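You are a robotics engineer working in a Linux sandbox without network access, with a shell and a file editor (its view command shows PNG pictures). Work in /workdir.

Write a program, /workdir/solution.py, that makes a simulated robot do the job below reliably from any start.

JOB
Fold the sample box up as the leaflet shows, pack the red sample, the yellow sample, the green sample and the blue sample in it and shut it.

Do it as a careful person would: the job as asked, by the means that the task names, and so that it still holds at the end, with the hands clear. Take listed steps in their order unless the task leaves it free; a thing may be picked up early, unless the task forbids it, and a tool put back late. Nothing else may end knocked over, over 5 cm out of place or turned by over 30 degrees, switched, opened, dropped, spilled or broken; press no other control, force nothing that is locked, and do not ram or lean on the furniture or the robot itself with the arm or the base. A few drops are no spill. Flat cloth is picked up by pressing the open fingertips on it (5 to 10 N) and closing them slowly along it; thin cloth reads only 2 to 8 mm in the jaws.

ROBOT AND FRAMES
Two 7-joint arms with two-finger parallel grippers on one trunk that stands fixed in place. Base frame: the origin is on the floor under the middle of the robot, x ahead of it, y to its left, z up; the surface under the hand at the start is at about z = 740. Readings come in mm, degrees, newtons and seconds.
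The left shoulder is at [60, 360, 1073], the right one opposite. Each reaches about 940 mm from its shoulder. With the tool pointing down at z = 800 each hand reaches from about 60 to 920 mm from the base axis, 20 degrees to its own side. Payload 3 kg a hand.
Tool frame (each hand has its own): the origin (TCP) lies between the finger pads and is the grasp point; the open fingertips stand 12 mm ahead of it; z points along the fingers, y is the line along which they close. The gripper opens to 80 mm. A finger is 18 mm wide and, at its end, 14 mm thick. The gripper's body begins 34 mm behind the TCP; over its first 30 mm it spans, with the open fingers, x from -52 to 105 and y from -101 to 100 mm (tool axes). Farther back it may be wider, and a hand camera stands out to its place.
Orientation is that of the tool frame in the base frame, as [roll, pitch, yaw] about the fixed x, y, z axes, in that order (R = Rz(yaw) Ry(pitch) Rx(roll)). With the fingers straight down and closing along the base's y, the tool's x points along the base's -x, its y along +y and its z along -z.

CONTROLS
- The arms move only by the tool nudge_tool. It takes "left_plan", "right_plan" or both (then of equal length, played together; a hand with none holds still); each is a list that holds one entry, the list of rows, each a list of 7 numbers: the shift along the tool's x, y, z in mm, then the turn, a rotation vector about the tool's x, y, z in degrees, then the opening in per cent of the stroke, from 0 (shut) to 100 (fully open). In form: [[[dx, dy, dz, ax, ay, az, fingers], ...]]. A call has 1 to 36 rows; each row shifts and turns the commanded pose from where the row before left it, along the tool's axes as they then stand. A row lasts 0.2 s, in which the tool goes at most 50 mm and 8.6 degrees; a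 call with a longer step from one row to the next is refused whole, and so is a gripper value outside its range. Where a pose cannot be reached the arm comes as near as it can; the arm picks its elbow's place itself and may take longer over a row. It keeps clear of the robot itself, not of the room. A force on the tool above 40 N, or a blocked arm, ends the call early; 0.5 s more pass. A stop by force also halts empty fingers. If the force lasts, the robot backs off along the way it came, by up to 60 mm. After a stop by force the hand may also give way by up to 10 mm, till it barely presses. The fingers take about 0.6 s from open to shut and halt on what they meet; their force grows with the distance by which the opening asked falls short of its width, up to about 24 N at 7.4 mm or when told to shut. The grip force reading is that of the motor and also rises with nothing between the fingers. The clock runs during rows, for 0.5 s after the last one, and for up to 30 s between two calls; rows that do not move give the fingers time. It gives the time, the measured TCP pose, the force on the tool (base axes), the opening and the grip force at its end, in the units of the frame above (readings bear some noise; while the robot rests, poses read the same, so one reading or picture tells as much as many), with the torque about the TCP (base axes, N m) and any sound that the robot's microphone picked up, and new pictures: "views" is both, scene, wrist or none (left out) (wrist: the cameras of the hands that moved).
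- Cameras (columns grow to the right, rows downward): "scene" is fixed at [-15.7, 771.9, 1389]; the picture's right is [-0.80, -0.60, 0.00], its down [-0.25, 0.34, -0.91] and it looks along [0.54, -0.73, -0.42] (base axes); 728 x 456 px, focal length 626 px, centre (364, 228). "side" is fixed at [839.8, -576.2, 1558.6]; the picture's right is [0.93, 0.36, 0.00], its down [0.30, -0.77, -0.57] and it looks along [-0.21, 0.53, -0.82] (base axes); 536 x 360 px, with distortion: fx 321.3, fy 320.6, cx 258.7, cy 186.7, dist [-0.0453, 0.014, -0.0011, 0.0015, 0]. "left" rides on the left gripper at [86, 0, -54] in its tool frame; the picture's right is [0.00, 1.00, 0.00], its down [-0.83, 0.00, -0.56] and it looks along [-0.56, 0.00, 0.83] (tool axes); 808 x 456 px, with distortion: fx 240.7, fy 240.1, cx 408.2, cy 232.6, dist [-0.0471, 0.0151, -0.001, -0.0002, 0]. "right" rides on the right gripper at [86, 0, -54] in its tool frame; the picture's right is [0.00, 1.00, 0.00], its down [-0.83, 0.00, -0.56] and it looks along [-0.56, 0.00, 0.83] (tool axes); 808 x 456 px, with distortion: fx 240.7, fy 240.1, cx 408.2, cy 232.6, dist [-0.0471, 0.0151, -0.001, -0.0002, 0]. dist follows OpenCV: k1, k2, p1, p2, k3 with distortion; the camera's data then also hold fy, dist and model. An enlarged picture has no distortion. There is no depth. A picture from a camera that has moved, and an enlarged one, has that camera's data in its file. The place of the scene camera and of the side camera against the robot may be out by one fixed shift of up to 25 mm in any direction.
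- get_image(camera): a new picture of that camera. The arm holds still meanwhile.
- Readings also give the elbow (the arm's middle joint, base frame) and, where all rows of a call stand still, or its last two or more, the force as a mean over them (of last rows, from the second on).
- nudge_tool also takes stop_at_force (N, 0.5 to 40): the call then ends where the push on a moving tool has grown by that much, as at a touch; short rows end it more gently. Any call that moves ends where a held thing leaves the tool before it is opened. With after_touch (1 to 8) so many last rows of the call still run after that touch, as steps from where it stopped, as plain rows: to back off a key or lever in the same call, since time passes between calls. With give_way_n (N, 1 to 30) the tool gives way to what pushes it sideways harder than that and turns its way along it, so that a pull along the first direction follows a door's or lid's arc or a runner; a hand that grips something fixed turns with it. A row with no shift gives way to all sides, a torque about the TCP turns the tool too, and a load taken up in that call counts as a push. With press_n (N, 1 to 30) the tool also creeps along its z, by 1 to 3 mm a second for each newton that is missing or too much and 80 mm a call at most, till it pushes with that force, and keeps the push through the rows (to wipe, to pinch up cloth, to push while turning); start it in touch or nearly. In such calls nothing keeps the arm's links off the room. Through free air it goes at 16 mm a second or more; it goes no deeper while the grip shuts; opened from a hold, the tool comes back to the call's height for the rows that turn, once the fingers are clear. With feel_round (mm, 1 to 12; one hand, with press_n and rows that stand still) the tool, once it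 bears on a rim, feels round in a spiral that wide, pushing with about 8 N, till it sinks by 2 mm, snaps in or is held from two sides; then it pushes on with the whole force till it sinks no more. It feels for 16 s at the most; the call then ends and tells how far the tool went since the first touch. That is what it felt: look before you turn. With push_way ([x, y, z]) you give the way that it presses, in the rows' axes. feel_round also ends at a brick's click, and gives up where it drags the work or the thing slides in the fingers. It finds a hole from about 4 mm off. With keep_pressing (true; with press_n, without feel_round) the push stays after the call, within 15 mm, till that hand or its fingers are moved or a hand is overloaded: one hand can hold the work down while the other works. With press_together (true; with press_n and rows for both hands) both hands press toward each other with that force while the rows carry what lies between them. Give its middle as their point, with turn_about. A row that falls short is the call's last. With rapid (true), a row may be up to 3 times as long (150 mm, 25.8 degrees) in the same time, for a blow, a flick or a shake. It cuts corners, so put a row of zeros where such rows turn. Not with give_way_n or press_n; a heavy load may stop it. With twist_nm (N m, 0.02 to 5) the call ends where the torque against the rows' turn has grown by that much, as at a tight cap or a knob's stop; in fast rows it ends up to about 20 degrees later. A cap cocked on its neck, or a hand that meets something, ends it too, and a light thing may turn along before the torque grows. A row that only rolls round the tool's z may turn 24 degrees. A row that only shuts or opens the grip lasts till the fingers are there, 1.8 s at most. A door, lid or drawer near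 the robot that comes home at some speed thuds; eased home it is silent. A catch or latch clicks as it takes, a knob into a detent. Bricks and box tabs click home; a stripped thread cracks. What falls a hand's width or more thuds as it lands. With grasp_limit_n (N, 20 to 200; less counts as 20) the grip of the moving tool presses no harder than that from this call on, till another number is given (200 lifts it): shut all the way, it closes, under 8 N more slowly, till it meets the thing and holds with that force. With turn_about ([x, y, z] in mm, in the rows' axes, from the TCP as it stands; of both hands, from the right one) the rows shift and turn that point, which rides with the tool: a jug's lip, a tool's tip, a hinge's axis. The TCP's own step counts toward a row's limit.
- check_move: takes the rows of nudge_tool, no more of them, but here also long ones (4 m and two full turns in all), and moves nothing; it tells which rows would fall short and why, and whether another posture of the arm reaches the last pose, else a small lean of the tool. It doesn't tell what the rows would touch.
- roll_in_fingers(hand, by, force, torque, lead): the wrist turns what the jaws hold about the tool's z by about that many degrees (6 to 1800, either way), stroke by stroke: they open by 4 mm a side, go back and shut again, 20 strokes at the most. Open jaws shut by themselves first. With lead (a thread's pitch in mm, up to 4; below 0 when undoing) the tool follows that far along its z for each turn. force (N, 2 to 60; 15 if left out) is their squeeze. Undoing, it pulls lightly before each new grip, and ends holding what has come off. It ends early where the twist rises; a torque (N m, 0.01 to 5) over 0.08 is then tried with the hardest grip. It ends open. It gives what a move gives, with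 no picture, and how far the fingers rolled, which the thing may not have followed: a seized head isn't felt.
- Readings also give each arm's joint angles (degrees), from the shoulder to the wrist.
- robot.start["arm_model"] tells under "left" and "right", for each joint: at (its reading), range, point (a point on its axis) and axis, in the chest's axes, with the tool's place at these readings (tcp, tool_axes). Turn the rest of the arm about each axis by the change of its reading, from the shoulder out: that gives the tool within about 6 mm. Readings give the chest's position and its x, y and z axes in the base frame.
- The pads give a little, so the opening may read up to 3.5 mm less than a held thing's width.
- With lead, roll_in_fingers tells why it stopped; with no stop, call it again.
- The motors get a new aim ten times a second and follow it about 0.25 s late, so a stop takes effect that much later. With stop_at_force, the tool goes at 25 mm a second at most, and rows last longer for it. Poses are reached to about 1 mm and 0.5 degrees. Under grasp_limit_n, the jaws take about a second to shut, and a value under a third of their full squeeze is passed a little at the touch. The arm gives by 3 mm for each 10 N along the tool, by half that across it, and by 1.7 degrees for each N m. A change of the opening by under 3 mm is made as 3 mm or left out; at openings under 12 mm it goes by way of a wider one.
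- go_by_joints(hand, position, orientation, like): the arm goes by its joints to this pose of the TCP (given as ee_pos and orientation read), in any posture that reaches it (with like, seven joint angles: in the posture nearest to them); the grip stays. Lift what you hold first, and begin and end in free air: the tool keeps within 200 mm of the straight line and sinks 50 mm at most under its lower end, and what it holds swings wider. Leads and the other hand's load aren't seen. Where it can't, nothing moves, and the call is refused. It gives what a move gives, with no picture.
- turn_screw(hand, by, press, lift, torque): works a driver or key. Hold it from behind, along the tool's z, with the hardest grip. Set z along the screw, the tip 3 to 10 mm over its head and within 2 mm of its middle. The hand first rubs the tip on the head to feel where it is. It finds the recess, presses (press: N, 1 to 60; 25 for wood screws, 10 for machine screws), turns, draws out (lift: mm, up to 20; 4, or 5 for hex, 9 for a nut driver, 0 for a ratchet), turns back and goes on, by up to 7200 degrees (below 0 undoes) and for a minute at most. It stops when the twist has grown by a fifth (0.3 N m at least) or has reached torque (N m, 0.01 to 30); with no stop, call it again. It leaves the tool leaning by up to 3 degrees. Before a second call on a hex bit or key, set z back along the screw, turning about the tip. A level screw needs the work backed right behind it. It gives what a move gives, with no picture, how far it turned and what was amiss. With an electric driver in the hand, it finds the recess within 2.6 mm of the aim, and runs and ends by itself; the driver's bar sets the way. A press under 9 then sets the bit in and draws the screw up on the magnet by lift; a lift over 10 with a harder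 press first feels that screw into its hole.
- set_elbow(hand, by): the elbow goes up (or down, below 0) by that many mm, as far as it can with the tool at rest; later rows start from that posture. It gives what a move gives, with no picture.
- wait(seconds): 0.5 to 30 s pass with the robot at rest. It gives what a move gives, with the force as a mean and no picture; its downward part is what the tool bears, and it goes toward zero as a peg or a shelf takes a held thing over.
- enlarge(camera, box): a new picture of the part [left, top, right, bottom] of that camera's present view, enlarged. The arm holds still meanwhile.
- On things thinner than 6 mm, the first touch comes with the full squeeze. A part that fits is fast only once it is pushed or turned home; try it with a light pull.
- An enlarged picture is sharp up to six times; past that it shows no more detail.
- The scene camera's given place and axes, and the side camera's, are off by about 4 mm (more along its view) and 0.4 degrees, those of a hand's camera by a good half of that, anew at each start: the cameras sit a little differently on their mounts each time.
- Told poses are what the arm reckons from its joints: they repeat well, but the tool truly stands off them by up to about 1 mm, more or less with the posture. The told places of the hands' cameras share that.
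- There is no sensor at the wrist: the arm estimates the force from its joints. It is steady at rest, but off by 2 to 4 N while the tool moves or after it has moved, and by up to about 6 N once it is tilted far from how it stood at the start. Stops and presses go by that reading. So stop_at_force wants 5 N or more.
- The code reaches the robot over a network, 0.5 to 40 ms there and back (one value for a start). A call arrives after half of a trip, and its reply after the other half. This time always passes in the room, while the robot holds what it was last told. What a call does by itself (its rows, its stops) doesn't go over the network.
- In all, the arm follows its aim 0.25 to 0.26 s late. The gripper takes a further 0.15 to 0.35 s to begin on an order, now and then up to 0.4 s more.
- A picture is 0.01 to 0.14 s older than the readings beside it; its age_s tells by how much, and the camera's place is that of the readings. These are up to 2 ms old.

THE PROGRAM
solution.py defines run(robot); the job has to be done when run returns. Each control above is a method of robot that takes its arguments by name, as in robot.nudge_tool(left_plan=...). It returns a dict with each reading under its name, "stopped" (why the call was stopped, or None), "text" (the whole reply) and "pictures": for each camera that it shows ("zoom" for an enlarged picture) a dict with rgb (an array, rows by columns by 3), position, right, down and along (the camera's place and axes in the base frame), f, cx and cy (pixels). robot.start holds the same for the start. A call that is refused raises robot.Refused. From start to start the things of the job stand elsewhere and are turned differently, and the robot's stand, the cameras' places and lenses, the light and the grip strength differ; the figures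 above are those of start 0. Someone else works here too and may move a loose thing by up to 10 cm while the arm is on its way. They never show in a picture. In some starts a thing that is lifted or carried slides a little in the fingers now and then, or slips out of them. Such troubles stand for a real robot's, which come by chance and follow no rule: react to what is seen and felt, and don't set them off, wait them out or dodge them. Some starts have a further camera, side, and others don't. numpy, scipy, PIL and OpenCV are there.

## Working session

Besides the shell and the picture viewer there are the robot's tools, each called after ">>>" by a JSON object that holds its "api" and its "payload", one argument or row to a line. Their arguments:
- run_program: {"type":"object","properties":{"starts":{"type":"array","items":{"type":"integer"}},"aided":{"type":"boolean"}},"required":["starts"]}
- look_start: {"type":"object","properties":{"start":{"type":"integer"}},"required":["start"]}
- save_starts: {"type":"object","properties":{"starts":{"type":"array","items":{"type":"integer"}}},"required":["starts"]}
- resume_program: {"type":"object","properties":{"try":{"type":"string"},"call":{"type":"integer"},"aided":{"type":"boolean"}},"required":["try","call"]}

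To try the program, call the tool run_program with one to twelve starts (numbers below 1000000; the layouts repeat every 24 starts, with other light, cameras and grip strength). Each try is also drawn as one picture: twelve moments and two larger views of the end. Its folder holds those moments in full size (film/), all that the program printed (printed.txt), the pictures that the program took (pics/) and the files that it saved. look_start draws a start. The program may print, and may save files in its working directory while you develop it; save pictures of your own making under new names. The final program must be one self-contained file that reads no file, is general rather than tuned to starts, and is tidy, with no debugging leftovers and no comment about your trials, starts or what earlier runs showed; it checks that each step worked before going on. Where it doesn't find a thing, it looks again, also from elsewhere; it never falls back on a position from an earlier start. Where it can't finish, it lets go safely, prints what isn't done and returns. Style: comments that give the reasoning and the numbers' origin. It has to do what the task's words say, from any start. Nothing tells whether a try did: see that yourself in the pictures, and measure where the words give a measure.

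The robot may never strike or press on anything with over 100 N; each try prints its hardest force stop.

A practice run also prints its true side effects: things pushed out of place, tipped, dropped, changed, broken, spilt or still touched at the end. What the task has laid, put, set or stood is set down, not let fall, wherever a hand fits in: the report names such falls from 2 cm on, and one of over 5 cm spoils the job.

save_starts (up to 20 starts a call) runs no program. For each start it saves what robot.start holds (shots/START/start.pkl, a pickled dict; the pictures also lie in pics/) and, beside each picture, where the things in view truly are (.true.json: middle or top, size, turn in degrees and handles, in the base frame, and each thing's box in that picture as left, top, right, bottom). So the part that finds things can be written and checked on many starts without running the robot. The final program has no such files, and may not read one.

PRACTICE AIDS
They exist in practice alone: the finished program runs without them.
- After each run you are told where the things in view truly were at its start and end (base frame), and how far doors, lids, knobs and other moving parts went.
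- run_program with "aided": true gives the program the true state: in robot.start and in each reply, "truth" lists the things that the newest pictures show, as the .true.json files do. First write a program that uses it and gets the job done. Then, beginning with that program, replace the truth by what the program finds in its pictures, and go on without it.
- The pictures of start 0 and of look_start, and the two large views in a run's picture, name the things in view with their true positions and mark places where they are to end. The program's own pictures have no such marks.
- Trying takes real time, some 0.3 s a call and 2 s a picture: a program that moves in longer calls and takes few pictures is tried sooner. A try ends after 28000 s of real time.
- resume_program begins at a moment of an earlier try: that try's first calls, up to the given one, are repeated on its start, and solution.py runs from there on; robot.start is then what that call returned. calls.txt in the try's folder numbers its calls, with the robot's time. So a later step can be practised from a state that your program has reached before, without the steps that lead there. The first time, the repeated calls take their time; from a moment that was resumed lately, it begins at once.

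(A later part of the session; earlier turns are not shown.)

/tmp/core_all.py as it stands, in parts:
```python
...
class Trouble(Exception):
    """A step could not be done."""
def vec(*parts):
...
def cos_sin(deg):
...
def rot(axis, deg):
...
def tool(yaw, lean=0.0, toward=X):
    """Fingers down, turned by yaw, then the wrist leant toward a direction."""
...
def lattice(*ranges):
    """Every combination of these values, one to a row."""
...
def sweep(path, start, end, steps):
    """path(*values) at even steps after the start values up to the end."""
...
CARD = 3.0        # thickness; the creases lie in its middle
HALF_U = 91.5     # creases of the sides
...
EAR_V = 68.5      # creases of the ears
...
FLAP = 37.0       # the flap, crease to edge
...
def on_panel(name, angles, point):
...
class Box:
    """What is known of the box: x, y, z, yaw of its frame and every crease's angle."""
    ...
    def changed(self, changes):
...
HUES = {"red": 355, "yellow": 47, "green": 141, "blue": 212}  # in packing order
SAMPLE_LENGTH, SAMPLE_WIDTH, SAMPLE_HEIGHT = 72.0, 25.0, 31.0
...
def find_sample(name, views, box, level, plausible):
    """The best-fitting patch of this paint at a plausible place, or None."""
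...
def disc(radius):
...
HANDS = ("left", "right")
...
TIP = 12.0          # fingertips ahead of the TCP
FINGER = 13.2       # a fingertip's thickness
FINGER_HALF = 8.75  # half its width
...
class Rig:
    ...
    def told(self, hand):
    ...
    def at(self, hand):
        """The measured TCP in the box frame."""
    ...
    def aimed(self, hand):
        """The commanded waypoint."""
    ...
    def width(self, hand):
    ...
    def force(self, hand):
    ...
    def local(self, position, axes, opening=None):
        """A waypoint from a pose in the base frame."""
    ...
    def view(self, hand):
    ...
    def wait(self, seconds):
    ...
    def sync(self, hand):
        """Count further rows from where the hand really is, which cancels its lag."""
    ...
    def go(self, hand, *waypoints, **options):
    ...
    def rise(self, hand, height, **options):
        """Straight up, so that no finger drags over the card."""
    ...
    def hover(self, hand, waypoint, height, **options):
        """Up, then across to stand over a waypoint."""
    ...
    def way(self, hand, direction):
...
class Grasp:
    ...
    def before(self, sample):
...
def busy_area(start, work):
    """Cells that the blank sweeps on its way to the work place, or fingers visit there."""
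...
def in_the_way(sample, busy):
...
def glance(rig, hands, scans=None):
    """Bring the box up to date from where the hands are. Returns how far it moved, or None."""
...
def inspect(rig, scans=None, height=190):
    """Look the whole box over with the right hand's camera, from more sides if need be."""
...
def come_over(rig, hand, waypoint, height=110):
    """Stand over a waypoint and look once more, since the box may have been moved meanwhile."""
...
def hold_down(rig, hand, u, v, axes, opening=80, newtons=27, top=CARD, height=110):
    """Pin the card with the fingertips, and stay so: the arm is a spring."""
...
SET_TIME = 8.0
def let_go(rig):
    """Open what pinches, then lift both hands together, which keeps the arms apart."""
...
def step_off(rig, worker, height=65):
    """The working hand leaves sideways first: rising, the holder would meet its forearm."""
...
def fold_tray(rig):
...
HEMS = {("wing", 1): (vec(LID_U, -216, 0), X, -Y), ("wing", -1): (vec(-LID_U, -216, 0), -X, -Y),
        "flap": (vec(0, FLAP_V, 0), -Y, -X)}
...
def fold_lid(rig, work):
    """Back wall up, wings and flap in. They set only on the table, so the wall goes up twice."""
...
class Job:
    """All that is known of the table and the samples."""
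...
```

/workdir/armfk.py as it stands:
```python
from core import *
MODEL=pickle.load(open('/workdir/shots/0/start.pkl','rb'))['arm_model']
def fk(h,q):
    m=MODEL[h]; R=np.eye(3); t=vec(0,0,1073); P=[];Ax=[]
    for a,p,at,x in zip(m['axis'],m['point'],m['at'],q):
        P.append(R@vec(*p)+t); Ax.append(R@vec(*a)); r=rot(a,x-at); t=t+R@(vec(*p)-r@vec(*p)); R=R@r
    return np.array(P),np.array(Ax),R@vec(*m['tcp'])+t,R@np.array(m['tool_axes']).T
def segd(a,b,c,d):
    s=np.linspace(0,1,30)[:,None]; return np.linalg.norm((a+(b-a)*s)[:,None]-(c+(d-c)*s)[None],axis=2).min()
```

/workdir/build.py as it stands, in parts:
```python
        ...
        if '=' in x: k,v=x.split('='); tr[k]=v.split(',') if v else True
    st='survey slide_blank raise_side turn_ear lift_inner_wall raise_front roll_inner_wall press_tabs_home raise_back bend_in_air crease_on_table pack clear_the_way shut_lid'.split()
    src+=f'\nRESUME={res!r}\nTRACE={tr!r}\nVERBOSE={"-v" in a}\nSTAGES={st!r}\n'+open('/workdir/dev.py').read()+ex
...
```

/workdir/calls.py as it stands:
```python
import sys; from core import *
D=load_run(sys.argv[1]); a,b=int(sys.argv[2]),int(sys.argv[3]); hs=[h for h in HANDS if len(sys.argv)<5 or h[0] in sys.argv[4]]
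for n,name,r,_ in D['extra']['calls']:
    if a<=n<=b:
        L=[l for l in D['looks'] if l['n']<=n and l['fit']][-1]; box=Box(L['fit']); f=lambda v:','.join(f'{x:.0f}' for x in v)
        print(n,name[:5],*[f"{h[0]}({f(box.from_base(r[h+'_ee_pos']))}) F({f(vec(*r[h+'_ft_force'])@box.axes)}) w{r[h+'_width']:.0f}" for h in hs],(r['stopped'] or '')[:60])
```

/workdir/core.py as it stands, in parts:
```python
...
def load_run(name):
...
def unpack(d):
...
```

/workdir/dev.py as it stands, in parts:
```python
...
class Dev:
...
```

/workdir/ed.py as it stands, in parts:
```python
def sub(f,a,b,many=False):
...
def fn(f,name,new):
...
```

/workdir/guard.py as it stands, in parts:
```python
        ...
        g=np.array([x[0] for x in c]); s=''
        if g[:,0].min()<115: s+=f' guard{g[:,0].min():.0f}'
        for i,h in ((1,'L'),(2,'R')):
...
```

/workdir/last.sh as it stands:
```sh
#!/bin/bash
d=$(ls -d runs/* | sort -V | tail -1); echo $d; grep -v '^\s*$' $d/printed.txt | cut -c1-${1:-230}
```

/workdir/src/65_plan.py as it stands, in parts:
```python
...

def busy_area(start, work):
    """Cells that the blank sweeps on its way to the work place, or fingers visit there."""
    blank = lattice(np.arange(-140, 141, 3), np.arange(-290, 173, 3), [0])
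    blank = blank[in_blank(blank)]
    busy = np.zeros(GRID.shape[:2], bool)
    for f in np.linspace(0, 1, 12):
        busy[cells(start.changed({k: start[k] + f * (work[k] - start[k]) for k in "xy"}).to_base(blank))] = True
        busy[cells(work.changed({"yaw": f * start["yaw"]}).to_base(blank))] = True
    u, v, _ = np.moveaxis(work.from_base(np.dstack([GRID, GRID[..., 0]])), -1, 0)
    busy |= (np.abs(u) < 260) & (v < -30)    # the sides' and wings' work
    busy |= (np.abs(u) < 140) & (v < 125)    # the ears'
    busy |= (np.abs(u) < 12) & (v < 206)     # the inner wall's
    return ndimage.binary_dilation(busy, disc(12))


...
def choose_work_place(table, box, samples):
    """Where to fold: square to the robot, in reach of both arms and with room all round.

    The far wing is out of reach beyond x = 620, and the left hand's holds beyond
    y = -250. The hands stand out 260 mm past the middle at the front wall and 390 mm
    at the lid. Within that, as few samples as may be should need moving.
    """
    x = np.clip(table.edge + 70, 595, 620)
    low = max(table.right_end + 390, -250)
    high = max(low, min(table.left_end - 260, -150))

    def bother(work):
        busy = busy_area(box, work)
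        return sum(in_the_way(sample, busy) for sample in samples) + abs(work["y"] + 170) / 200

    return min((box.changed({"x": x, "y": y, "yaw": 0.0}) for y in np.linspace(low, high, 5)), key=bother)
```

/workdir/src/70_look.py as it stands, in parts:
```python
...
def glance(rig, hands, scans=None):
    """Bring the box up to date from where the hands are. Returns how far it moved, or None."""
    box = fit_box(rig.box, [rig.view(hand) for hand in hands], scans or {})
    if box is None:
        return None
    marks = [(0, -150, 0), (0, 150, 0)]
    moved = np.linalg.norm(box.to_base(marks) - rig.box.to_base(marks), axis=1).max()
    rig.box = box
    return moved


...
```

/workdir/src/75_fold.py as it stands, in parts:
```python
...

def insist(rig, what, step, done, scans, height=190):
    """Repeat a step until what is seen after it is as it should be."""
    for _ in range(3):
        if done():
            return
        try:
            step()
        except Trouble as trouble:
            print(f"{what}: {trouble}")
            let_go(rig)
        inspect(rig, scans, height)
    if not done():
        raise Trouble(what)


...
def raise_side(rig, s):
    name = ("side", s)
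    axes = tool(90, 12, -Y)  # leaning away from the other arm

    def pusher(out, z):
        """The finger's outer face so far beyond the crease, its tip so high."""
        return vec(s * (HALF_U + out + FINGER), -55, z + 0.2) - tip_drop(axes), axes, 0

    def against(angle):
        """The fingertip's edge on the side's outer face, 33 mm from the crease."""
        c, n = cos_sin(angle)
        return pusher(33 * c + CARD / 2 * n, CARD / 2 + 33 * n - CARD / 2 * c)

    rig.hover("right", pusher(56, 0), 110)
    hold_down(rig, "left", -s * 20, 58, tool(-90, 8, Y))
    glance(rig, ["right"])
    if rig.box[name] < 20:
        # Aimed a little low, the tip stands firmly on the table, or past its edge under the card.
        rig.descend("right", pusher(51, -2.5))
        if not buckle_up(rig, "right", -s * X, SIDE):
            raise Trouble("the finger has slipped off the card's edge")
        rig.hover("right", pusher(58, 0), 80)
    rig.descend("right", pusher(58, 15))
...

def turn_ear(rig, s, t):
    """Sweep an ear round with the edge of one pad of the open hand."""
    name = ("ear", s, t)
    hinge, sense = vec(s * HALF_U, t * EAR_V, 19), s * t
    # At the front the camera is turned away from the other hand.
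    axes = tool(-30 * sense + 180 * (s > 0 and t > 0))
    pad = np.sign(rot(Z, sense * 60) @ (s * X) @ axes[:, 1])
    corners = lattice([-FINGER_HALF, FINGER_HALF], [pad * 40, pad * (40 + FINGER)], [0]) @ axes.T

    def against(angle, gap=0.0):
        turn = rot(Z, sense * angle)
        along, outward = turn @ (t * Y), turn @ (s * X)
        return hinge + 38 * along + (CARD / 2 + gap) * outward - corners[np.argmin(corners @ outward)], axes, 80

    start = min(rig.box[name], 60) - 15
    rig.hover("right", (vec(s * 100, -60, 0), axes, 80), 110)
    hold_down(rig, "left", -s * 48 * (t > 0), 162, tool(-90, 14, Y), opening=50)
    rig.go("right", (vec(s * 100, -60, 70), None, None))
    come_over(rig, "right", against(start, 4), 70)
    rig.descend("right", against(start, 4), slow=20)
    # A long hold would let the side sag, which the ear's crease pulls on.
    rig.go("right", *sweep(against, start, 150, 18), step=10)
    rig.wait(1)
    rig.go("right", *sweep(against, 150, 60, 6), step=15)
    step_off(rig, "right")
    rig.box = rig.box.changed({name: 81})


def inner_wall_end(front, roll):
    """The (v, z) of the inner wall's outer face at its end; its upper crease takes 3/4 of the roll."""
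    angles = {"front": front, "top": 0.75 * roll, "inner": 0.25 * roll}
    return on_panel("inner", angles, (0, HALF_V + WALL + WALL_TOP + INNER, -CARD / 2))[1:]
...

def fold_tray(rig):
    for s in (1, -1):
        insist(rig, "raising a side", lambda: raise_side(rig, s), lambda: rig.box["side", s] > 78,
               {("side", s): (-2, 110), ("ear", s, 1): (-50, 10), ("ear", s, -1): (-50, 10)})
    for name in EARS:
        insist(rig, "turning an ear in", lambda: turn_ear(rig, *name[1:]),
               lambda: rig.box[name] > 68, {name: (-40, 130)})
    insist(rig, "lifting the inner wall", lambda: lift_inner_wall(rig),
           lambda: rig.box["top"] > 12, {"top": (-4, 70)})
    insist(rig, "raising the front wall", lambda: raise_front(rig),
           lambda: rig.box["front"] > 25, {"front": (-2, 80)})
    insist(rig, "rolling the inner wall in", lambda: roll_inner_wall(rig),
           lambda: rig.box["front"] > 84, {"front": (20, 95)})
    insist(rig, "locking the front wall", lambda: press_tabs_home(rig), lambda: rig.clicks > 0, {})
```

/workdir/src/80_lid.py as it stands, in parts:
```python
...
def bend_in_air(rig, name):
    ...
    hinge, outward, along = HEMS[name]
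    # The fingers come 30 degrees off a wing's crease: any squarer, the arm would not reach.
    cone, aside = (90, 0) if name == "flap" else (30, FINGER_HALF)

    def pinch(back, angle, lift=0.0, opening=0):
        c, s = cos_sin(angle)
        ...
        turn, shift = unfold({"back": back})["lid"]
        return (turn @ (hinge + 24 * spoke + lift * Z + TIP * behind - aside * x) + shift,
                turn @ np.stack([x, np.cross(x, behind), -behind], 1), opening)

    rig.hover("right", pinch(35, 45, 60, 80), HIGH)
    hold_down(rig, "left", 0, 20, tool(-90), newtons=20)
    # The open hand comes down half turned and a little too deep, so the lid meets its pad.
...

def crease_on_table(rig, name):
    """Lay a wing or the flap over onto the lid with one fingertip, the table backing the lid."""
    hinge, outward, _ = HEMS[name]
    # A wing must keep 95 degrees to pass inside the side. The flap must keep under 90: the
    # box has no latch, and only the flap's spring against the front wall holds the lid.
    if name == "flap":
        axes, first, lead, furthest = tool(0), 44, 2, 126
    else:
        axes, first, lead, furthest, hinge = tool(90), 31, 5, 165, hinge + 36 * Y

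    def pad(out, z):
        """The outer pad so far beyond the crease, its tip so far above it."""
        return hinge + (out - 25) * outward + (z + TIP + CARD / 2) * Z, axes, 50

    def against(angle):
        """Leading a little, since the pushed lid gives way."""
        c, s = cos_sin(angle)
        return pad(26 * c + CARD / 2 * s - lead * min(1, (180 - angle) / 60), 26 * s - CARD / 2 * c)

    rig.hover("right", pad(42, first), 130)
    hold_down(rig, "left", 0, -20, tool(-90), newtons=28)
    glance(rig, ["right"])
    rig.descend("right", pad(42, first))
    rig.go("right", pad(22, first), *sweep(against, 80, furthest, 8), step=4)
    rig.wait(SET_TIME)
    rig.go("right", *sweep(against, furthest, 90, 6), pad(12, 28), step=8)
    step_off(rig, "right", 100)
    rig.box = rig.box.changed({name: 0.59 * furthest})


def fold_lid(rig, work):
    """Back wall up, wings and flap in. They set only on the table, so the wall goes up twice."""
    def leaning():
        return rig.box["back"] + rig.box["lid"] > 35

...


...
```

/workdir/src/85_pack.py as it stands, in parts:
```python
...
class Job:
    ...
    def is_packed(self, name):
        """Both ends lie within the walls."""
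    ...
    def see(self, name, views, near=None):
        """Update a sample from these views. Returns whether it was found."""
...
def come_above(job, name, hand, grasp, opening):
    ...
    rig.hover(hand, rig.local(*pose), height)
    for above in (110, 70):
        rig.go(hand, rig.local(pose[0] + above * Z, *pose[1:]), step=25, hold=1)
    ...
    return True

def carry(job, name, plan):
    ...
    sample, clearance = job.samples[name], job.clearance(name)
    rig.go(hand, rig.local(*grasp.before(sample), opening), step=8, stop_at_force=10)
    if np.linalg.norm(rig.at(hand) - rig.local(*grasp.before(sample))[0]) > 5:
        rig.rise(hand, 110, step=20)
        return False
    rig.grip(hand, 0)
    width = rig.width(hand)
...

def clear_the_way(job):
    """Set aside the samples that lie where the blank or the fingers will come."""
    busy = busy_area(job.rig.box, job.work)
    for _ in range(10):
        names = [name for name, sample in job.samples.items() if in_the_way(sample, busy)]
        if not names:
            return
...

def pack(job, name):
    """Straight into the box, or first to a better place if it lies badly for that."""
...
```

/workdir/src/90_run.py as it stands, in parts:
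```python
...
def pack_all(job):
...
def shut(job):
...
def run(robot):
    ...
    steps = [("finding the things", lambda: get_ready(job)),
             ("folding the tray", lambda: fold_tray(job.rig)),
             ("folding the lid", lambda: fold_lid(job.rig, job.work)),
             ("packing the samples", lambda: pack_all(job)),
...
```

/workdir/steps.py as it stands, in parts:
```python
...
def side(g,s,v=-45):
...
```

```bash
cd /workdir; python3 calls.py 069_start0 425 440; python3 calls.py 069_start0 229 235 l;  python3 calls.py 069_start0 248 254 l; sed -i "s/if g\[:,0\].min()<115/if g[:,0].min()<125/" guard.py; python3 guard.py 069; grep -h -A12 "^#.* at " runs/059*/printed.txt | head -12 | cut -c1-170
```

```text
425 nudge l(-75,329,259) F(2,0,-1) w80 r(0,-266,130) F(-0,-1,-0) w50 
426 nudge l(1,-22,109) F(0,1,-2) w80 r(0,-266,130) F(-0,-1,-1) w50 
428 nudge l(1,-21,32) F(2,1,-1) w80 r(-1,-266,130) F(0,-1,-1) w50 
429 nudge l(2,-21,18) F(2,1,-1) w80 r(-1,-266,130) F(-0,-1,-1) w50 
430 nudge l(4,-22,15) F(-2,5,14) w79 r(-2,-265,131) F(-0,-1,-1) w50 
431 nudge l(5,-23,15) F(-3,7,23) w79 r(-2,-265,131) F(-0,-1,-1) w50 
433 nudge l(3,-22,15) F(-3,7,23) w79 r(-0,-265,73) F(-1,-3,-1) w50 
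434 nudge l(3,-22,15) F(-3,6,22) w79 r(-0,-268,57) F(-2,-3,1) w50 
435 nudge l(4,-20,15) F(-3,11,24) w79 r(0,-219,37) F(-0,-20,3) w54 
436 wait l(4,-20,15) F(-3,12,24) w79 r(0,-219,37) F(0,-19,3) w54 
437 nudge l(4,-20,15) F(-2,10,24) w79 r(-0,-238,41) F(0,-2,-1) w50 
438 nudge l(4,-20,15) F(-1,8,22) w79 r(0,-238,99) F(1,-2,-3) w50 
439 nudge l(4,-20,15) F(-2,9,23) w79 r(0,-348,129) F(1,-1,-3) w50 
440 nudge l(0,-19,111) F(0,1,-1) w80 r(0,-348,129) F(1,-2,-3) w50 
229 nudge l(1,185,109) F(-1,2,-1) w0 
230 nudge l(1,185,109) F(-1,1,-1) w0 
231 nudge l(2,185,110) F(-1,2,-1) w0 
233 nudge l(5,180,39) F(-0,0,-2) w3 stopped in row 4 (left hand): the force on the tool passed i
234 nudge l(4,180,40) F(-1,1,-2) w33 
235 nudge l(3,180,174) F(-0,1,-1) w33 
248 nudge l(1,185,112) F(0,-0,-0) w0 
249 nudge l(1,185,112) F(0,-0,-1) w0 
251 nudge l(1,185,28) F(0,0,-1) w0 
252 nudge l(2,184,12) F(0,2,-0) w0 
253 nudge l(2,178,12) F(-4,12,3) w0 
254 nudge l(4,152,56) F(0,9,3) w0 
069_start0 raise_side[1] guard109; raise_side[-1] Rnear304; turn_ear[-1, 1] guard118; turn_ear[-1, 1] guard122; bend_in_air[('wing', -1)] rJ7:1; crease_on_table['flap'] Lfar716; crease_on_table['flap'] Lfar715; crease_on_table['flap'] Lfar716
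069_start11 turn_ear[-1, 1] guard95; turn_ear[-1, 1] guard94; turn_ear[-1, 1] guard94
069_start2 raise_side[1] guard96; raise_side[-1] Rnear298; turn_ear[-1, -1] F33; turn_ear[-1, -1] F31
#2 at r(0,-266,58) F(-0,-0,-2) w50 BW4 LID3 FL54 |616,-166,0 y178 t0
#3 90 r(-0,-225,41) F(-0,-5,-0) w51 LID1 FL91 FWG98 |616,-166,0 y178 t0
#4 120 r(0,-212,38) F(-1,-4,-1) w51 LID1 FL121 NW96 FWG98 |616,-166,0 y178 t0
#5 145 r(0,-204,30) F(-0,-4,1) w51 FL144 NW96 FWG98 |616,-166,0 y178 t0
#6 top r(-0,-209,36) F(1,-3,-0) w51 FL128 NW96 FWG98 |616,-166,0 y178 t0
#9 off r(-0,-237,121) F(-1,1,-1) w50 BW5 LID3 FL73 |615,-166,0 y178 t0
#13 pinched l(-20,69,40) F(-1,0,-1) w10 LID4 FL73 NW96 FWG98 |613,-166,1 y178 t0
#14 tilted l(-20,79,39) F(-1,-1,-1) w10 LID4 FL73 NW96 FWG98 |613,-162,18 y178 t14
   J [-40.3, 31.7, 27.7, 116.3, 32.8, 50.2, -37.8]
#17 under r(20,-193,99) F(-0,-2,-0) w80 BW6 LID6 FL107 NW96 FWG98 |613,-162,17 y178 t13
#18 hooked r(20,-160,147) F(0,-1,-2) w80 BW23 LID8 FL91 NW96 FWG98 |613,-162,17 y178 t13
#19 flat l(-20,67,39) F(1,3,-0) w10 LID12 FL73 NW96 FWG98 |614,-166,1 y178 t0
```

```bash
cd /workdir; python3 - <<'E'
from core import *
D=load_run('069_start0'); out=[]
for l in D['looks']:
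    for d in l['views'][:1]:
        v=unpack(d); box=Box(l['fit'] or l['prior'])
        s=find_sample('red',[v],box,740,lambda p:np.linalg.norm(p[:2]-(580,50))<120)
        if s: out.append(f"{l['n']}:{s.foot[0]:.0f},{s.foot[1]:.0f},{s.yaw%180:.0f}")
    if l['n']>262: break
print(' '.join(out))
E
python3 calls.py 069_start0 183 186 l; python3 calls.py 069_start0 206 212 l
```

```text
16:556,71,116 32:555,71,116 44:560,63,112 80:560,62,112 88:560,62,115 108:560,63,113 132:560,62,113 156:560,64,113 176:560,63,112 200:560,62,112 224:560,63,113 227:560,66,114 232:560,62,115 242:632,52,103 245:634,43,108 250:633,46,103 262:632,55,102 265:632,52,102
183 nudge l(50,156,17) F(-8,4,25) w50 
184 nudge l(50,156,17) F(-9,3,26) w50 
185 nudge l(50,156,17) F(-8,3,25) w50 
206 nudge l(-45,157,16) F(-8,5,23) w50 
207 nudge l(-45,157,16) F(-8,5,25) w50 
208 nudge l(-45,157,16) F(-8,5,25) w50 
209 nudge l(-45,157,16) F(-8,4,25) w50 
211 nudge l(-44,157,16) F(-8,5,26) w50 
212 nudge l(-44,157,16) F(-8,5,25) w50 
```

```bash
cd /workdir; cat > /tmp/e1.py <<'E'
def experiment(robot):
    job=Job(robot); rig=job.rig
    rig.aim={h:(*rig.told(h),rig.width(h)) for h in HANDS}; rig.aim['left']=(*rig.told('left'),0)
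    for z in (95,80,65,55,48,42,36,30):
        rig.go('left',(vec(0,185,z),None,None),step=5,stop_at_force=8)
        rig.view('left'); print(z,rig.at('left'),rig.force('left'),rig.reading['stopped'],Dev.T['red sample']['centre'],Dev.T['red sample'].get('tilt'))
E
./build.py --exp /tmp/e1.py --resume 069_start0 224
```

```text
resume at 224 lift_inner_wall
2113 lines
```

>>> {"api": "resume_program", "payload": {
  "try": "069_start0",
  "call": 232,
  "aided": true
}}

```text
start 0: the program ran to its end; ended at 428 s after 16 calls; force stops 1, the hardest at 47 N; side effects: sample box lid is still touched; picture: runs/070_start0/film.png
truly, at the start (base frame, mm): sample box middle [660.0, -165.0, 741.0], turned 176.0 degrees; red sample middle [561.0, 61.0, 755.0], turned 115.0 degrees; sample box inside top [660.0, -167.0, 743.0], turned 176.0 degrees; yellow sample middle [805.0, 85.0, 755.0], turned 39.0 degrees; green sample middle [733.0, 71.0, 755.0], turned -105.0 degrees; blue sample middle [659.0, 139.0, 755.0], turned -146.0 degrees; sample box back wall middle [653.0, -260.0, 741.0], turned to -0.0 degrees (shut 90.0, open 0.0); sample box right back ear middle [540.0, -251.0, 741.0], turned to 0.0 degrees (shut 90.0, open 0.0); sample box lid middle [647.0, -348.0, 741.0], turned to 0.0 degrees (shut 90.0, open 0.0); sample box right lid wing middle [543.0, -344.0, 741.0], turned to 0.0 degrees (shut 90.0, open 0.0); sample box right side middle [546.0, -158.0, 741.0], turned to 0.0 degrees (shut 90.0, open 0.0); sample box left back ear middle [767.0, -267.0, 741.0], turned to 0.0 degrees (shut 90.0, open 0.0); sample box lid flap middle [641.0, -433.0, 741.0], turned to 0.0 degrees (shut 90.0, open 0.0); sample box left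 lid wing middle [751.0, -358.0, 741.0], turned to 0.0 degrees (shut 90.0, open 0.0); sample box left side middle [774.0, -173.0, 741.0], turned to 0.0 degrees (shut 90.0, open 0.0); sample box front wall middle [667.0, -71.0, 741.0], turned to -0.0 degrees (shut 90.0, open 0.0)
truly, at the end (base frame, mm): sample box middle [607.0, -194.0, 742.0], turned 178.0 degrees; red sample middle [620.0, 26.0, 755.0], turned 117.0 degrees; sample box inside top [607.0, -196.0, 743.0], turned 178.0 degrees; yellow sample middle [805.0, 85.0, 755.0], turned 39.0 degrees; green sample middle [733.0, 71.0, 755.0], turned -105.0 degrees; blue sample middle [659.0, 139.0, 755.0], turned -146.0 degrees; sample box lid middle [600.0, -378.0, 741.0], turned to 0.0 degrees (shut 90.0, open 0.0); sample box inner wall middle [613.0, -49.0, 742.0], turned to 0.0 degrees (shut 90.0, open 0.0); sample box back wall middle [603.0, -289.0, 742.0], turned to -0.0 degrees (shut 90.0, open 0.0); sample box wall top middle [612.0, -74.0, 742.0], turned to -0.0 degrees (shut 90.0, open 0.0); sample box front wall middle [611.0, -100.0, 742.0], turned to 0.0 degrees (shut 90.0, open 0.0); sample box left back ear middle [672.0, -270.0, 766.0], turned to 80.5 degrees (shut 90.0, open 0.0); sample box right back ear middle [536.0, -263.0, 767.0], turned to 83.2 degrees (shut 90.0, open 0.0); sample box right lid wing middle [496.0, -376.0, 742.0], turned to 0.1 degrees (shut 90.0, open 0.0); sample box left lid wing middle [703.0, -385.0, 742.0], turned to 0.1 degrees (shut 90.0, open 0.0); sample box lid flap middle [596.0, -462.0, 742.0], turned to 0.2 degrees (shut 90.0, open 0.0)
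truly, parts that move: sample box back wall turns from 90 (shut) to 0 (open) degrees: -0 at the start, -1.5 to -0 on the way, -0 at the end; sample box right back ear turns from 90 (shut) to 0 (open) degrees: 0 at the start, -33.4 to 153.6 on the way, 83.2 at the end; sample box lid turns from 90 (shut) to 0 (open) degrees: 0 at the start, 0 to 0.1 on the way, 0 at the end; sample box right lid wing turns from 90 (shut) to 0 (open) degrees: 0 at the start, 0 to 0.1 on the way, 0.1 at the end; sample box right side turns from 90 (shut) to 0 (open) degrees: 0 at the start, -0.2 to 147.9 on the way, 83.8 at the end; sample box left back ear turns from 90 (shut) to 0 (open) degrees: 0 at the start, -42.2 to 148.6 on the way, 80.5 at the end; sample box lid flap turns from 90 (shut) to 0 (open) degrees: 0 at the start, 0 to 0.2 on the way, 0.2 at the end; sample box left lid wing turns from 90 (shut) to 0 (open) degrees: 0 at the start, 0 to 0.1 on the way, 0.1 at the end
```

```bash
cd /workdir; ./last.sh; ls runs/070*/pics | head -30
```

```text
runs/070_start0
95 [  0.3 184.9  95. ] [ 0.6  0.3 -0.8] None [561.0, 61.0, 755.0] 0
80 [  0.  185.   80.4] [-1.1  0.9 -1.4] None [561.0, 61.0, 755.0] 0
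65 [ -0.6 184.7  65.3] [-1.1  1.4 -0.8] None [617.0, 27.0, 755.0] 0
55 [ -0.5 185.3  55.3] [ 0.1  0.2 -0.9] None [617.0, 27.0, 755.0] 0
48 [  0.1 185.1  48.6] [ 0.1  0.9 -0.1] None [617.0, 27.0, 755.0] 0
42 [  0.7 184.9  42.7] [-0.9  1.5  2.1] None [618.0, 27.0, 755.0] 0
36 [  0.8 184.4  42.7] [-0.3  1.2  0.7] stopped in row 2 (left hand): the force on the tool changed by as much as was asked; the commanded pose now lies on the row's line, as far along as the tool got [619.0, 26.0, 755.0] 0
30 [  1.  184.4  42.5] [ 0.3  1.2 -0.3] stopped in row 2 (left hand): the force on the tool changed by as much as was asked; the commanded pose now lies on the row's line, as far along as the tool got [620.0, 26.0, 755.0] 0
END 240 NBE83 FBE80 |607,-194,1 y-2 t0 real=21
272_left.json
272_left.png
274_left.json
274_left.png
276_left.json
276_left.png
278_left.json
278_left.png
280_left.json
280_left.png
282_left.json
282_left.png
284_left.json
284_left.png
286_left.json
286_left.png
288_left.json
288_left.png
```

```bash
cd /workdir
python3 - <<'E'
from core import *
from armfk import MODEL
print(np.array(MODEL['right']['range']).T)
D=load_run('069_start0')
for n,name,r,_ in D['extra']['calls']:
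    if 362<=n<=418 and name=='nudge_tool' and r['right_width']<79 or n in(371,372,392,393,413,414): print(n,np.round(r['right_joint angles']).astype(int),r['right_width'],np.round(r['right_ft_force']))
E
```

```text
[[-164.  -99. -164.    6. -164.  -33. -209.]
 [ 164.   99.  164.  174.  164.  179.  119.]]
371 [-34  56  36  77  -3  79 -57] 2.9 [-0.  0.  1.]
372 [-45  36  46 115 -17  37 -89] 2.9 [ 6. -2. -1.]
374 [-45  36  46 115 -17  37 -89] 50.2 [ 3.  0. -2.]
375 [-51  30  51 115 -12  42 -92] 50.2 [-0. -1. -2.]
376 [-51  30  51 115 -12  42 -92] 50.2 [-1. -1. -2.]
377 [-51  30  51 115 -12  42 -92] 50.2 [-1. -0. -2.]
378 [-51  30  51 115 -12  42 -92] 50.2 [-0.  0. -3.]
392 [ -78   18   70  152   75   19 -208] 3.2 [ 2. -3. -1.]
393 [-47  10  44 143  14  35 -98] 2.9 [-4. -1. -3.]
395 [-47  10  44 143  14  36 -98] 49.9 [-0. -1. -3.]
396 [ -49    0   45  140   21   46 -103] 49.9 [-0. -1. -4.]
397 [ -49    0   45  140   21   46 -103] 49.9 [-0. -1. -4.]
398 [ -49    0   45  140   21   46 -103] 49.9 [ 0. -1. -3.]
399 [ -49    0   45  140   21   46 -103] 49.9 [-1. -0. -2.]
413 [-51  22  42 129  -8  37  -4] 2.9 [ 1.  3. -2.]
414 [-29  32  19 126 -40  28  24] 2.9 [-1. -5. -0.]
416 [-29  32  19 125 -40  28  24] 50.2 [ 0.  0. -2.]
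417 [-32  24  24 128 -33  33  19] 50.2 [ 0. -0. -1.]
418 [-31  24  24 128 -33  33  19] 50.2 [ 0. -0. -1.]
```

```bash
cd /workdir; git init -q 2>/dev/null; mv src/85_pack.py src/72_pack.py; python3 - <<'E'
from ed import *
fn('60','descend','''
    def descend(self, hand, waypoint):
        """Down onto a waypoint, feeling the last of the way: a sample may have come to lie there."""
        position, axes, opening = waypoint
        above = min(self.aimed(hand)[0][2], max(position[2] + 15, SAMPLE_HEIGHT + 2 * TIP))
        self.go(hand, (vec(*position[:2], above), axes, opening), step=25)
        self.sync(hand)
        if self.go(hand, waypoint, step=5, stop_at_force=10) and self.at(hand)[2] > position[2] + 5:
            raise Trouble(f"something lies under the {hand} hand")
''')
sub('70','''            rig.box = box
            return
    raise Trouble("the box is not''','''            rig.box = box
            return views
    raise Trouble("the box is not''')
fn('75','insist','''
def insist(job, what, step, done, scans, height=190):
    """Repeat a step until what is seen after it is as it should be."""
    for _ in range(4):
        if done():
            return
        try:
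            step()
        except Trouble as trouble:
            print(f"{what}: {trouble}")
            let_go(job.rig)
        keep_clear(job, inspect(job.rig, scans, height))
    if not done():
        raise Trouble(what)
''')
sub('75','def fold_tray(rig):\n','def fold_tray(job):\n    rig = job.rig\n')
sub('75','insist(rig,','insist(job,',True)
sub('80','insist(rig,','insist(job,',True)
sub('90','insist(rig,','insist(job,',True)
sub('90','fold_tray(job.rig)','fold_tray(job)'); sub('90','fold_lid(job.rig, job.work)','fold_lid(job)')
sub('80','def fold_lid(rig, work):','def fold_lid(job):')
sub('80','''    def leaning():
        return''','''    rig, work = job.rig, job.work

    def leaning():
        return''')
sub('72','''def clear_the_way(job):
    """Set aside the samples that lie where the blank or the fingers will come."""
    busy = busy_area(job.rig.box, job.work)
    for _ in range(10):
        names = [name for name, sample in job.samples.items() if in_the_way(sample, busy)]
''','''def clear_the_way(job):
    """Set aside the samples that lie where the blank or the fingers will come."""
    tight, busy = (busy_area(job.rig.box, job.work, margin) for margin in (8, 16))
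    for _ in range(10):
        names = [name for name, sample in job.samples.items() if in_the_way(sample, tight)]
''')
sub('72','''def pack(job, name):''','''def keep_clear(job, views):
    """Follow the samples while the box is folded, since someone may move one into the way."""
    if not any(job.is_packed(name) for name in HUES):
        for name in HUES:
            job.see(name, views, job.samples[name].foot)
        clear_the_way(job)


def pack(job, name):''')
sub('65','def busy_area(start, work):','def busy_area(start, work, margin=8):')
sub('65','binary_dilation(busy, disc(12))','binary_dilation(busy, disc(margin))')
sub('65','''The hands stand out 260 mm past the middle at the front wall and 390 mm
    at the lid.''','''The hands stand out 260 mm past the middle at the front wall, the fingers
    330 mm at the lid.''')
sub('65','table.right_end + 390','table.right_end + 330')
sub('72','for above in (110, 70):','for above in (110, 45):')
sub('72','''    rig.go(hand, rig.local(*grasp.before(sample), opening), step=8, stop_at_force=10)
    if np.linalg.norm(rig.at(hand) - rig.local(*grasp.before(sample))[0]) > 5:
        rig.rise(hand, 110, step=20)
        return False
''','''    if rig.go(hand, rig.local(*grasp.before(sample), opening), step=5, stop_at_force=10):
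        rig.rise(hand, 110, step=20)
        return False
''')
# sides
sub('75','''    axes = tool(90, 12, -Y)  # leaning away from the other arm''','''    axes = tool(90, 15 + 3 * s, -Y)  # leaning away from the other arm''')
sub('75','hold_down(rig, "left", -s * 20, 58,','hold_down(rig, "left", -5 - s * 25, 58,')
fn('75','turn_ear','''
def turn_ear(rig, s, t):
    """Sweep an ear round with the edge of one pad of the open hand."""
    name = ("ear", s, t)
    hinge, sense = vec(s * HALF_U, t * EAR_V, 19), s * t
    # At the front the camera is turned away from the other hand.
    flip = 180 * (s > 0 and t > 0)
    pad = np.sign(rot(Z, sense * 60) @ (s * X) @ tool(flip - 30 * sense)[:, 1])
    corners = lattice([-FINGER_HALF, FINGER_HALF], [pad * 40, pad * (40 + FINGER)], [0])

    def against(angle):
        """Behind a splayed ear the hand is turned further, or its other finger would meet the side."""
        axes = tool(flip - sense * max(30, 18 - 0.6 * angle))
        turn = rot(Z, sense * angle)
        along, outward = turn @ (t * Y), turn @ (s * X)
        corner = min(corners @ axes.T, key=lambda corner: corner @ outward)
        return hinge + 38 * along + CARD / 2 * outward - corner, axes, 80

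    start = -52  # 20 degrees beyond the furthest that an ear is splayed
    rig.hover("right", (vec(s * 100, -60, 0), against(start)[1], 80), 110)
    hold_down(rig, "left", -s * 48 * (t > 0), 162, tool(-90, 14, Y), opening=50)
    rig.go("right", (vec(s * 100, -60, 70), None, None))
    come_over(rig, "right", against(start), 70)
    rig.descend("right", against(start))
    # A long hold would let the side sag, which the ear's crease pulls on.
    rig.go("right", *sweep(against, start, 150, 20), step=10)
    rig.wait(1)
    rig.go("right", *sweep(against, 150, 60, 6), step=15)
    step_off(rig, "right")
    rig.box = rig.box.changed({name: 81})
''')
sub('80','''        return (turn @ (hinge + 24 * spoke + lift * Z + TIP * behind - aside * x) + shift,
                turn @ np.stack([x, np.cross(x, behind), -behind], 1), opening)
''','''        return (turn @ (hinge + 24 * spoke + lift * Z + TIP * behind - aside * x) + shift,
                turn @ np.stack([x, np.cross(x, behind), -behind], 1) @ rot(Z, flip), opening)
''')
sub('80','''(30, FINGER_HALF)
''','''(30, FINGER_HALF)
    flip = 180 * (name == ("wing", -1))  # keeps the last joint off its end
''')
sub('80','hold_down(rig, "left", 0, 20, tool(-90), newtons=20)','hold_down(rig, "left", 0, 28, tool(-90, 8, Y))')
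fn('80','crease_on_table','''
def crease_on_table(rig, name):
    """Lay a wing or the flap over onto the lid with one fingertip, the table backing the lid."""
    hinge, outward, _ = HEMS[name]
    # A wing must keep 95 degrees to pass inside the side. The flap must keep under 90: the
    # box has no latch, and only the flap's spring against the front wall holds the lid.
    if name == "flap":
        axes, lead, furthest = tool(0), 2, 128
    else:
        axes, lead, furthest, hinge = tool(90), 5, 165, hinge + 36 * Y

    def pad(out, z):
        """The outer pad so far beyond the crease, its tip so far above it."""
        return hinge + (out - 25) * outward + (z + TIP + CARD / 2) * Z, axes, 50

    def against(angle):
        """Leading a little, since the pushed lid gives way."""
        c, s = cos_sin(angle)
        return pad(26 * c + CARD / 2 * s - lead * min(1, (180 - angle) / 60), 26 * s - CARD / 2 * c)

    rig.hover("right", pad(42, 0), 130)
    hold_down(rig, "left", 0, 28, tool(-90, 8, Y))
    glance(rig, ["right"])
    # The pad takes the cut edge 10 mm above its tip, and by it draws the lid down flat.
    edge = on_panel(name, rig.box.state, hinge + FLAP * outward) - hinge
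    out, z = edge @ outward, edge[2] - CARD / 2 - 10
    rig.descend("right", pad(out + 16, z))
    rig.go("right", pad(out - 3, z), *sweep(against, 80, furthest, 8), step=4)
    rig.wait(SET_TIME)
    rig.go("right", *sweep(against, furthest, 90, 6), pad(12, 28), step=8)
    step_off(rig, "right", 100)
    rig.box = rig.box.changed({name: 0.59 * furthest})
''')
E
sed -i 's/ pack clear_the_way shut_lid/ pack shut_lid/' build.py
cat > /tmp/e1.py <<'E'
def experiment(robot):
    job=Job(robot); rig=job.rig
    fold_lid(job); pack_all(job); shut(job)
E
./build.py --exp /tmp/e1.py --resume 069_start0 382 crease_on_table=BW,LID,FL,NW,FWG shut_lid=BW,LID,FL,NW,FWG
```

```text
resume at 382 bend_in_air[('wing', -1)]
2128 lines
```

>>> {"api": "resume_program", "payload": {
  "try": "069_start0",
  "call": 382,
  "aided": true
}}

```text
start 0: the program ran to its end; ended at 1230 s after 242 calls; force stops 1, the hardest at 44 N; side effects: none; picture: runs/071_start0/film.png
truly, at the start (base frame, mm): sample box middle [660.0, -165.0, 741.0], turned 176.0 degrees; red sample middle [561.0, 61.0, 755.0], turned 115.0 degrees; sample box inside top [660.0, -167.0, 743.0], turned 176.0 degrees; yellow sample middle [805.0, 85.0, 755.0], turned 39.0 degrees; green sample middle [733.0, 71.0, 755.0], turned -105.0 degrees; blue sample middle [659.0, 139.0, 755.0], turned -146.0 degrees; sample box back wall middle [653.0, -260.0, 741.0], turned to -0.0 degrees (shut 90.0, open 0.0); sample box right back ear middle [540.0, -251.0, 741.0], turned to 0.0 degrees (shut 90.0, open 0.0); sample box lid middle [647.0, -348.0, 741.0], turned to 0.0 degrees (shut 90.0, open 0.0); sample box right lid wing middle [543.0, -344.0, 741.0], turned to 0.0 degrees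 (shut 90.0, open 0.0); sample box right side middle [546.0, -158.0, 741.0], turned to 0.0 degrees (shut 90.0, open 0.0); sample box left back ear middle [767.0, -267.0, 741.0], turned to 0.0 degrees (shut 90.0, open 0.0); sample box lid flap middle [641.0, -433.0, 741.0], turned to 0.0 degrees (shut 90.0, open 0.0); sample box left lid wing middle [751.0, -358.0, 741.0], turned to 0.0 degrees (shut 90.0, open 0.0); sample box left side middle [774.0, -173.0, 741.0], turned to 0.0 degrees (shut 90.0, open 0.0); sample box front wall middle [667.0, -71.0, 741.0], turned to -0.0 degrees (shut 90.0, open 0.0)
truly, at the end (base frame, mm): sample box middle [597.0, -192.0, 741.0], turned -180.0 degrees; sample box inside top [597.0, -194.0, 743.0], turned -180.0 degrees; yellow sample middle [636.0, -170.0, 758.0], turned 0.0 degrees; green sample middle [557.0, -215.0, 758.0], turned -180.0 degrees; blue sample middle [557.0, -171.0, 758.0], turned -180.0 degrees; sample box lid middle [597.0, -199.0, 783.0], turned to 94.3 degrees (shut 90.0, open 0.0); sample box back wall middle [597.0, -265.0, 764.0], turned to 88.5 degrees (shut 90.0, open 0.0); sample box wall top middle [597.0, -124.0, 787.0], turned to 85.9 degrees (shut 90.0, open 0.0); sample box right lid wing middle [511.0, -197.0, 766.0], turned to 93.7 degrees (shut 90.0, open 0.0); sample box right side middle [506.0, -193.0, 764.0], turned to 89.6 degrees (shut 90.0, open 0.0); sample box left back ear middle [664.0, -261.0, 764.0], turned to 89.4 degrees (shut 90.0, open 0.0); sample box left lid wing middle [683.0, -197.0, 766.0], turned to 95.6 degrees (shut 90.0, open 0.0); sample box inner wall middle [597.0, -128.0, 765.0], turned to 93.2 degrees (shut 90.0, open 0.0); sample box lid flap middle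 [597.0, -132.0, 762.0], turned to 85.6 degrees (shut 90.0, open 0.0); sample box front wall middle [597.0, -121.0, 764.0], turned to 89.4 degrees (shut 90.0, open 0.0); sample box left side middle [689.0, -192.0, 764.0], turned to 89.6 degrees (shut 90.0, open 0.0)
truly, parts that move: sample box back wall turns from 90 (shut) to 0 (open) degrees: -0 at the start, -1.6 to 90.6 on the way, 88.5 at the end; sample box right back ear turns from 90 (shut) to 0 (open) degrees: 0 at the start, 0 to 85.5 on the way, 85.4 at the end; sample box lid turns from 90 (shut) to 0 (open) degrees: 0 at the start, -0.1 to 94.3 on the way, 94.3 at the end; sample box right lid wing turns from 90 (shut) to 0 (open) degrees: 0 at the start, 0 to 157.9 on the way, 93.7 at the end; sample box right side turns from 90 (shut) to 0 (open) degrees: 0 at the start, 0 to 90 on the way, 89.6 at the end; sample box left back ear turns from 90 (shut) to 0 (open) degrees: 0 at the start, 0 to 89.4 on the way, 89.4 at the end; sample box lid flap turns from 90 (shut) to 0 (open) degrees: 0 at the start, 0 to 129 on the way, 85.6 at the end; sample box left lid wing turns from 90 (shut) to 0 (open) degrees: 0 at the start, 0 to 160.9 on the way, 95.6 at the end
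```

```bash
cd /workdir; ./last.sh 170 | grep -v "^  #[0-9]* l(" ; python3 guard.py
```

```text
runs/071_start0
>> #382 bend_in_air[('wing', -1)] t=718 real=0
#403 look2 ok 410/436 5s d(-0.5,0.9,-0.5) NS86/90 FBE80/85 BW38/39 LID9/8 NW51/50 FWG56/52
>> #403 bend_in_air['flap'] t=762 real=53
#424 look2 ok 422/437 4s d(-1.1,1.1,-0.4) BW5/5 LID5/6 FL56/54
#424 see red d(-0.6,4.1,1) tilt90 0s
>> #424 crease_on_table['flap'] t=813 real=107
  #425 r(1,-267,130) F(-2,-0,-1) w50 BW5 LID6 FL54 NW50 FWG52 |597,-196,0 y0 t0
  #433 r(1,-254,81) F(1,-1,-2) w50 LID6 FL54 |598,-196,0 y0 t0
  #434 r(-1,-254,65) F(0,-1,0) w50 LID6 FL54 |598,-196,0 y0 t0
  #435 r(0,-210,36) F(-1,-6,-1) w51 FL128 NW50 |598,-196,0 y0 t0
  #437 r(-0,-237,41) F(-1,-2,-2) w50 LID4 FL76 NW50 |598,-196,0 y0 t0
  #438 r(0,-237,101) F(-0,-2,-1) w50 LID4 FL76 |598,-196,0 y0 t0
  #439 r(-0,-347,130) F(-1,-2,-1) w50 BW5 |598,-196,0 y0 t0
#446 look2 ok 424/446 1s d(-1.5,0.5,-0.5) FL77/76
#446 see red d(-0.4,4.8,-1) tilt90 0s
#446 see yellow d(-2.4,-1.0,4) tilt0 0s
#446 see green d(-0.1,1.9,-4) tilt0 0s
>> #446 crease_on_table[('wing', 1)] t=865 real=170
  #447 r(104,-180,131) F(-1,-1,-2) w50 BW5 LID4 FL76 NW50 FWG52 |598,-196,0 y0 t0
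  #455 r(101,-181,62) F(-0,-2,-2) w50 LID4 FWG52 |598,-197,0 y0 t0
  #456 r(102,-180,48) F(0,-1,-3) w50 LID4 FWG52 |598,-197,0 y0 t0
  #457 r(37,-180,24) F(-2,-1,4) w50 FL76 FWG160 |599,-197,0 y-1 t0
  #459 r(75,-180,42) F(0,-3,-2) w50 LID4 FL76 FWG96 |599,-197,0 y-1 t0
  #460 r(75,-180,100) F(-1,-0,-2) w50 LID4 FWG96 |599,-197,0 y-1 t0
  #461 r(76,-290,131) F(-0,0,-2) w50 BW5 |599,-197,0 y0 t0
#468 look2 ok 422/464 1s d(-1.2,1.3,-0.5) NS86/90 FWG97/96
#468 see red d(-0.6,6.0,-0) tilt90 0s
#468 see yellow d(-2.6,-0.9,4) tilt0 0s
>> #468 crease_on_table[('wing', -1)] t=915 real=235
  #469 r(-104,-180,131) F(0,-0,0) w50 BW5 LID4 FL76 NW50 FWG96 |598,-197,0 y0 t0
  #477 r(-102,-180,61) F(-2,-1,-1) w50 LID4 NW50 |599,-197,0 y0 t0
  #478 r(-101,-180,46) F(-0,-0,0) w50 LID4 NW50 |599,-197,0 y0 t0
  #479 r(-36,-180,24) F(1,-2,3) w50 FL76 NW158 |600,-198,0 y0 t0
  #481 r(-75,-180,42) F(0,-0,-1) w50 LID4 FL76 NW94 |600,-198,0 y0 t0
  #482 r(-75,-180,100) F(-0,-1,-1) w50 NW94 |600,-198,0 y0 t0
  #483 r(-75,-290,130) F(2,-0,-3) w50 BW5 |600,-198,0 y0 t0
#490 look2 ok 425/453 1s d(-1.2,0.5,-0.2) NW94/94
#490 see red d(-0.6,5.3,-0) tilt90 0s
#490 see green d(0.2,1.1,-4) tilt0 0s
>> #490 raise_back t=966 real=297
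   hand gap -8 at 503
#513 look2 ok 340/368 5s d(-0.7,0.1,0.1) FBE80/85 BW44/43 LID7/8
#513 see red d(-0.5,3.7,1) tilt90 0s
>> #513 pack['red'] t=1021 real=395
   right cost0 askew0 open50 (632,49)->(635,-213,180)
#522 see red d(-2.3,2.7,-4) tilt90 0s
#532 see red d(3.0,-0.3,-1) tilt90 0s
    True off [ 4.7  0.9 11.9] 0 tilt 90 BW43 |596,-190,0 y0 t0
>> #532 pack['yellow'] t=1058 real=427
   left cost1 askew0 open50 (803,85)->(635,-169,0)
#551 see yellow d(3.6,1.7,1) tilt0 0s
    True off [-0.3 -0.1 14.9] 0 tilt 0 BW43 |596,-191,0 y0 t0
>> #551 pack['green'] t=1094 real=460
   left cost1 askew0 open50 (733,72)->(555,-213,0)
#570 see green d(-4.4,0.3,-2) tilt0 0s
    True off [ 0.7 -1.  14.9] 0 tilt 0 BW43 |596,-191,0 y0 t0
>> #570 pack['blue'] t=1125 real=492
   left cost0 askew0 open50 (658,141)->(555,-169,0)
#589 see blue d(4.7,1.7,1) tilt0 0s
    True off [-0.3 -2.  14.9] 0 tilt 0 BW43 |596,-191,0 y0 t0
>> #589 shut_lid t=1158 real=526
  #590 r(-1,-239,231) F(-0,-1,-1) w0 BW43 FL76 |596,-191,0 y0 t0
#592 look1 NONE 88/223 2s d(-0.7,1.1,0.1) FBE80/85
  #597 r(-2,-234,99) F(-1,-2,-1) w0 LID8 FL76 NW94 |596,-191,0 y0 t0
  #598 r(1,2,109) F(2,-5,-1) w0 BW91 LID58 FL76 NW94 FWG96 |596,-191,1 y0 t0
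  #602 r(1,10,93) F(1,-1,0) w0 BW90 LID68 FL76 NW94 FWG96 |597,-188,0 y0 t0
  #604 r(2,12,86) F(0,-2,0) w0 BW90 LID74 FL106 NW94 FWG96 |597,-190,0 y0 t0
  #605 r(1,14,76) F(2,-3,-2) w0 BW90 LID81 FL96 NW94 FWG96 |597,-194,0 y0 t0
  #608 r(1,16,68) F(2,-2,-1) w0 BW88 LID88 FL91 NW94 FWG96 |597,-192,0 y0 t0
  #609 r(1,16,62) F(2,-1,-1) w0 BW88 LID92 FL88 NW94 FWG96 |597,-192,0 y0 t0
  #610 r(1,16,58) F(0,-1,2) w0 BW89 LID94 FL86 NW94 FWG96 |597,-192,0 y0 t0
  #611 r(1,16,58) F(-2,-1,12) w0 BW89 LID94 FL86 NW94 FWG96 |597,-192,0 y0 t0
  #613 r(1,14,77) F(1,-1,-2) w0 BW88 LID94 FL86 NW94 FWG96 |597,-192,0 y0 t0
  #614 r(1,-36,157) F(1,-1,-2) w0 BW88 LID94 FL86 NW94 |597,-192,0 y0 t0
#620 look2 ok 230/268 4s d(-4.4,0.7,-0.0) FBE80/89 BW88/88 LID86/94
END 620 NS90 FBE89 FW89 WT86 IW93 BW88 LID94 FL86 NW94 FWG96 |597,-192,0 y0 t0 real=651
071_start0 pack['yellow'] Lfar704
```

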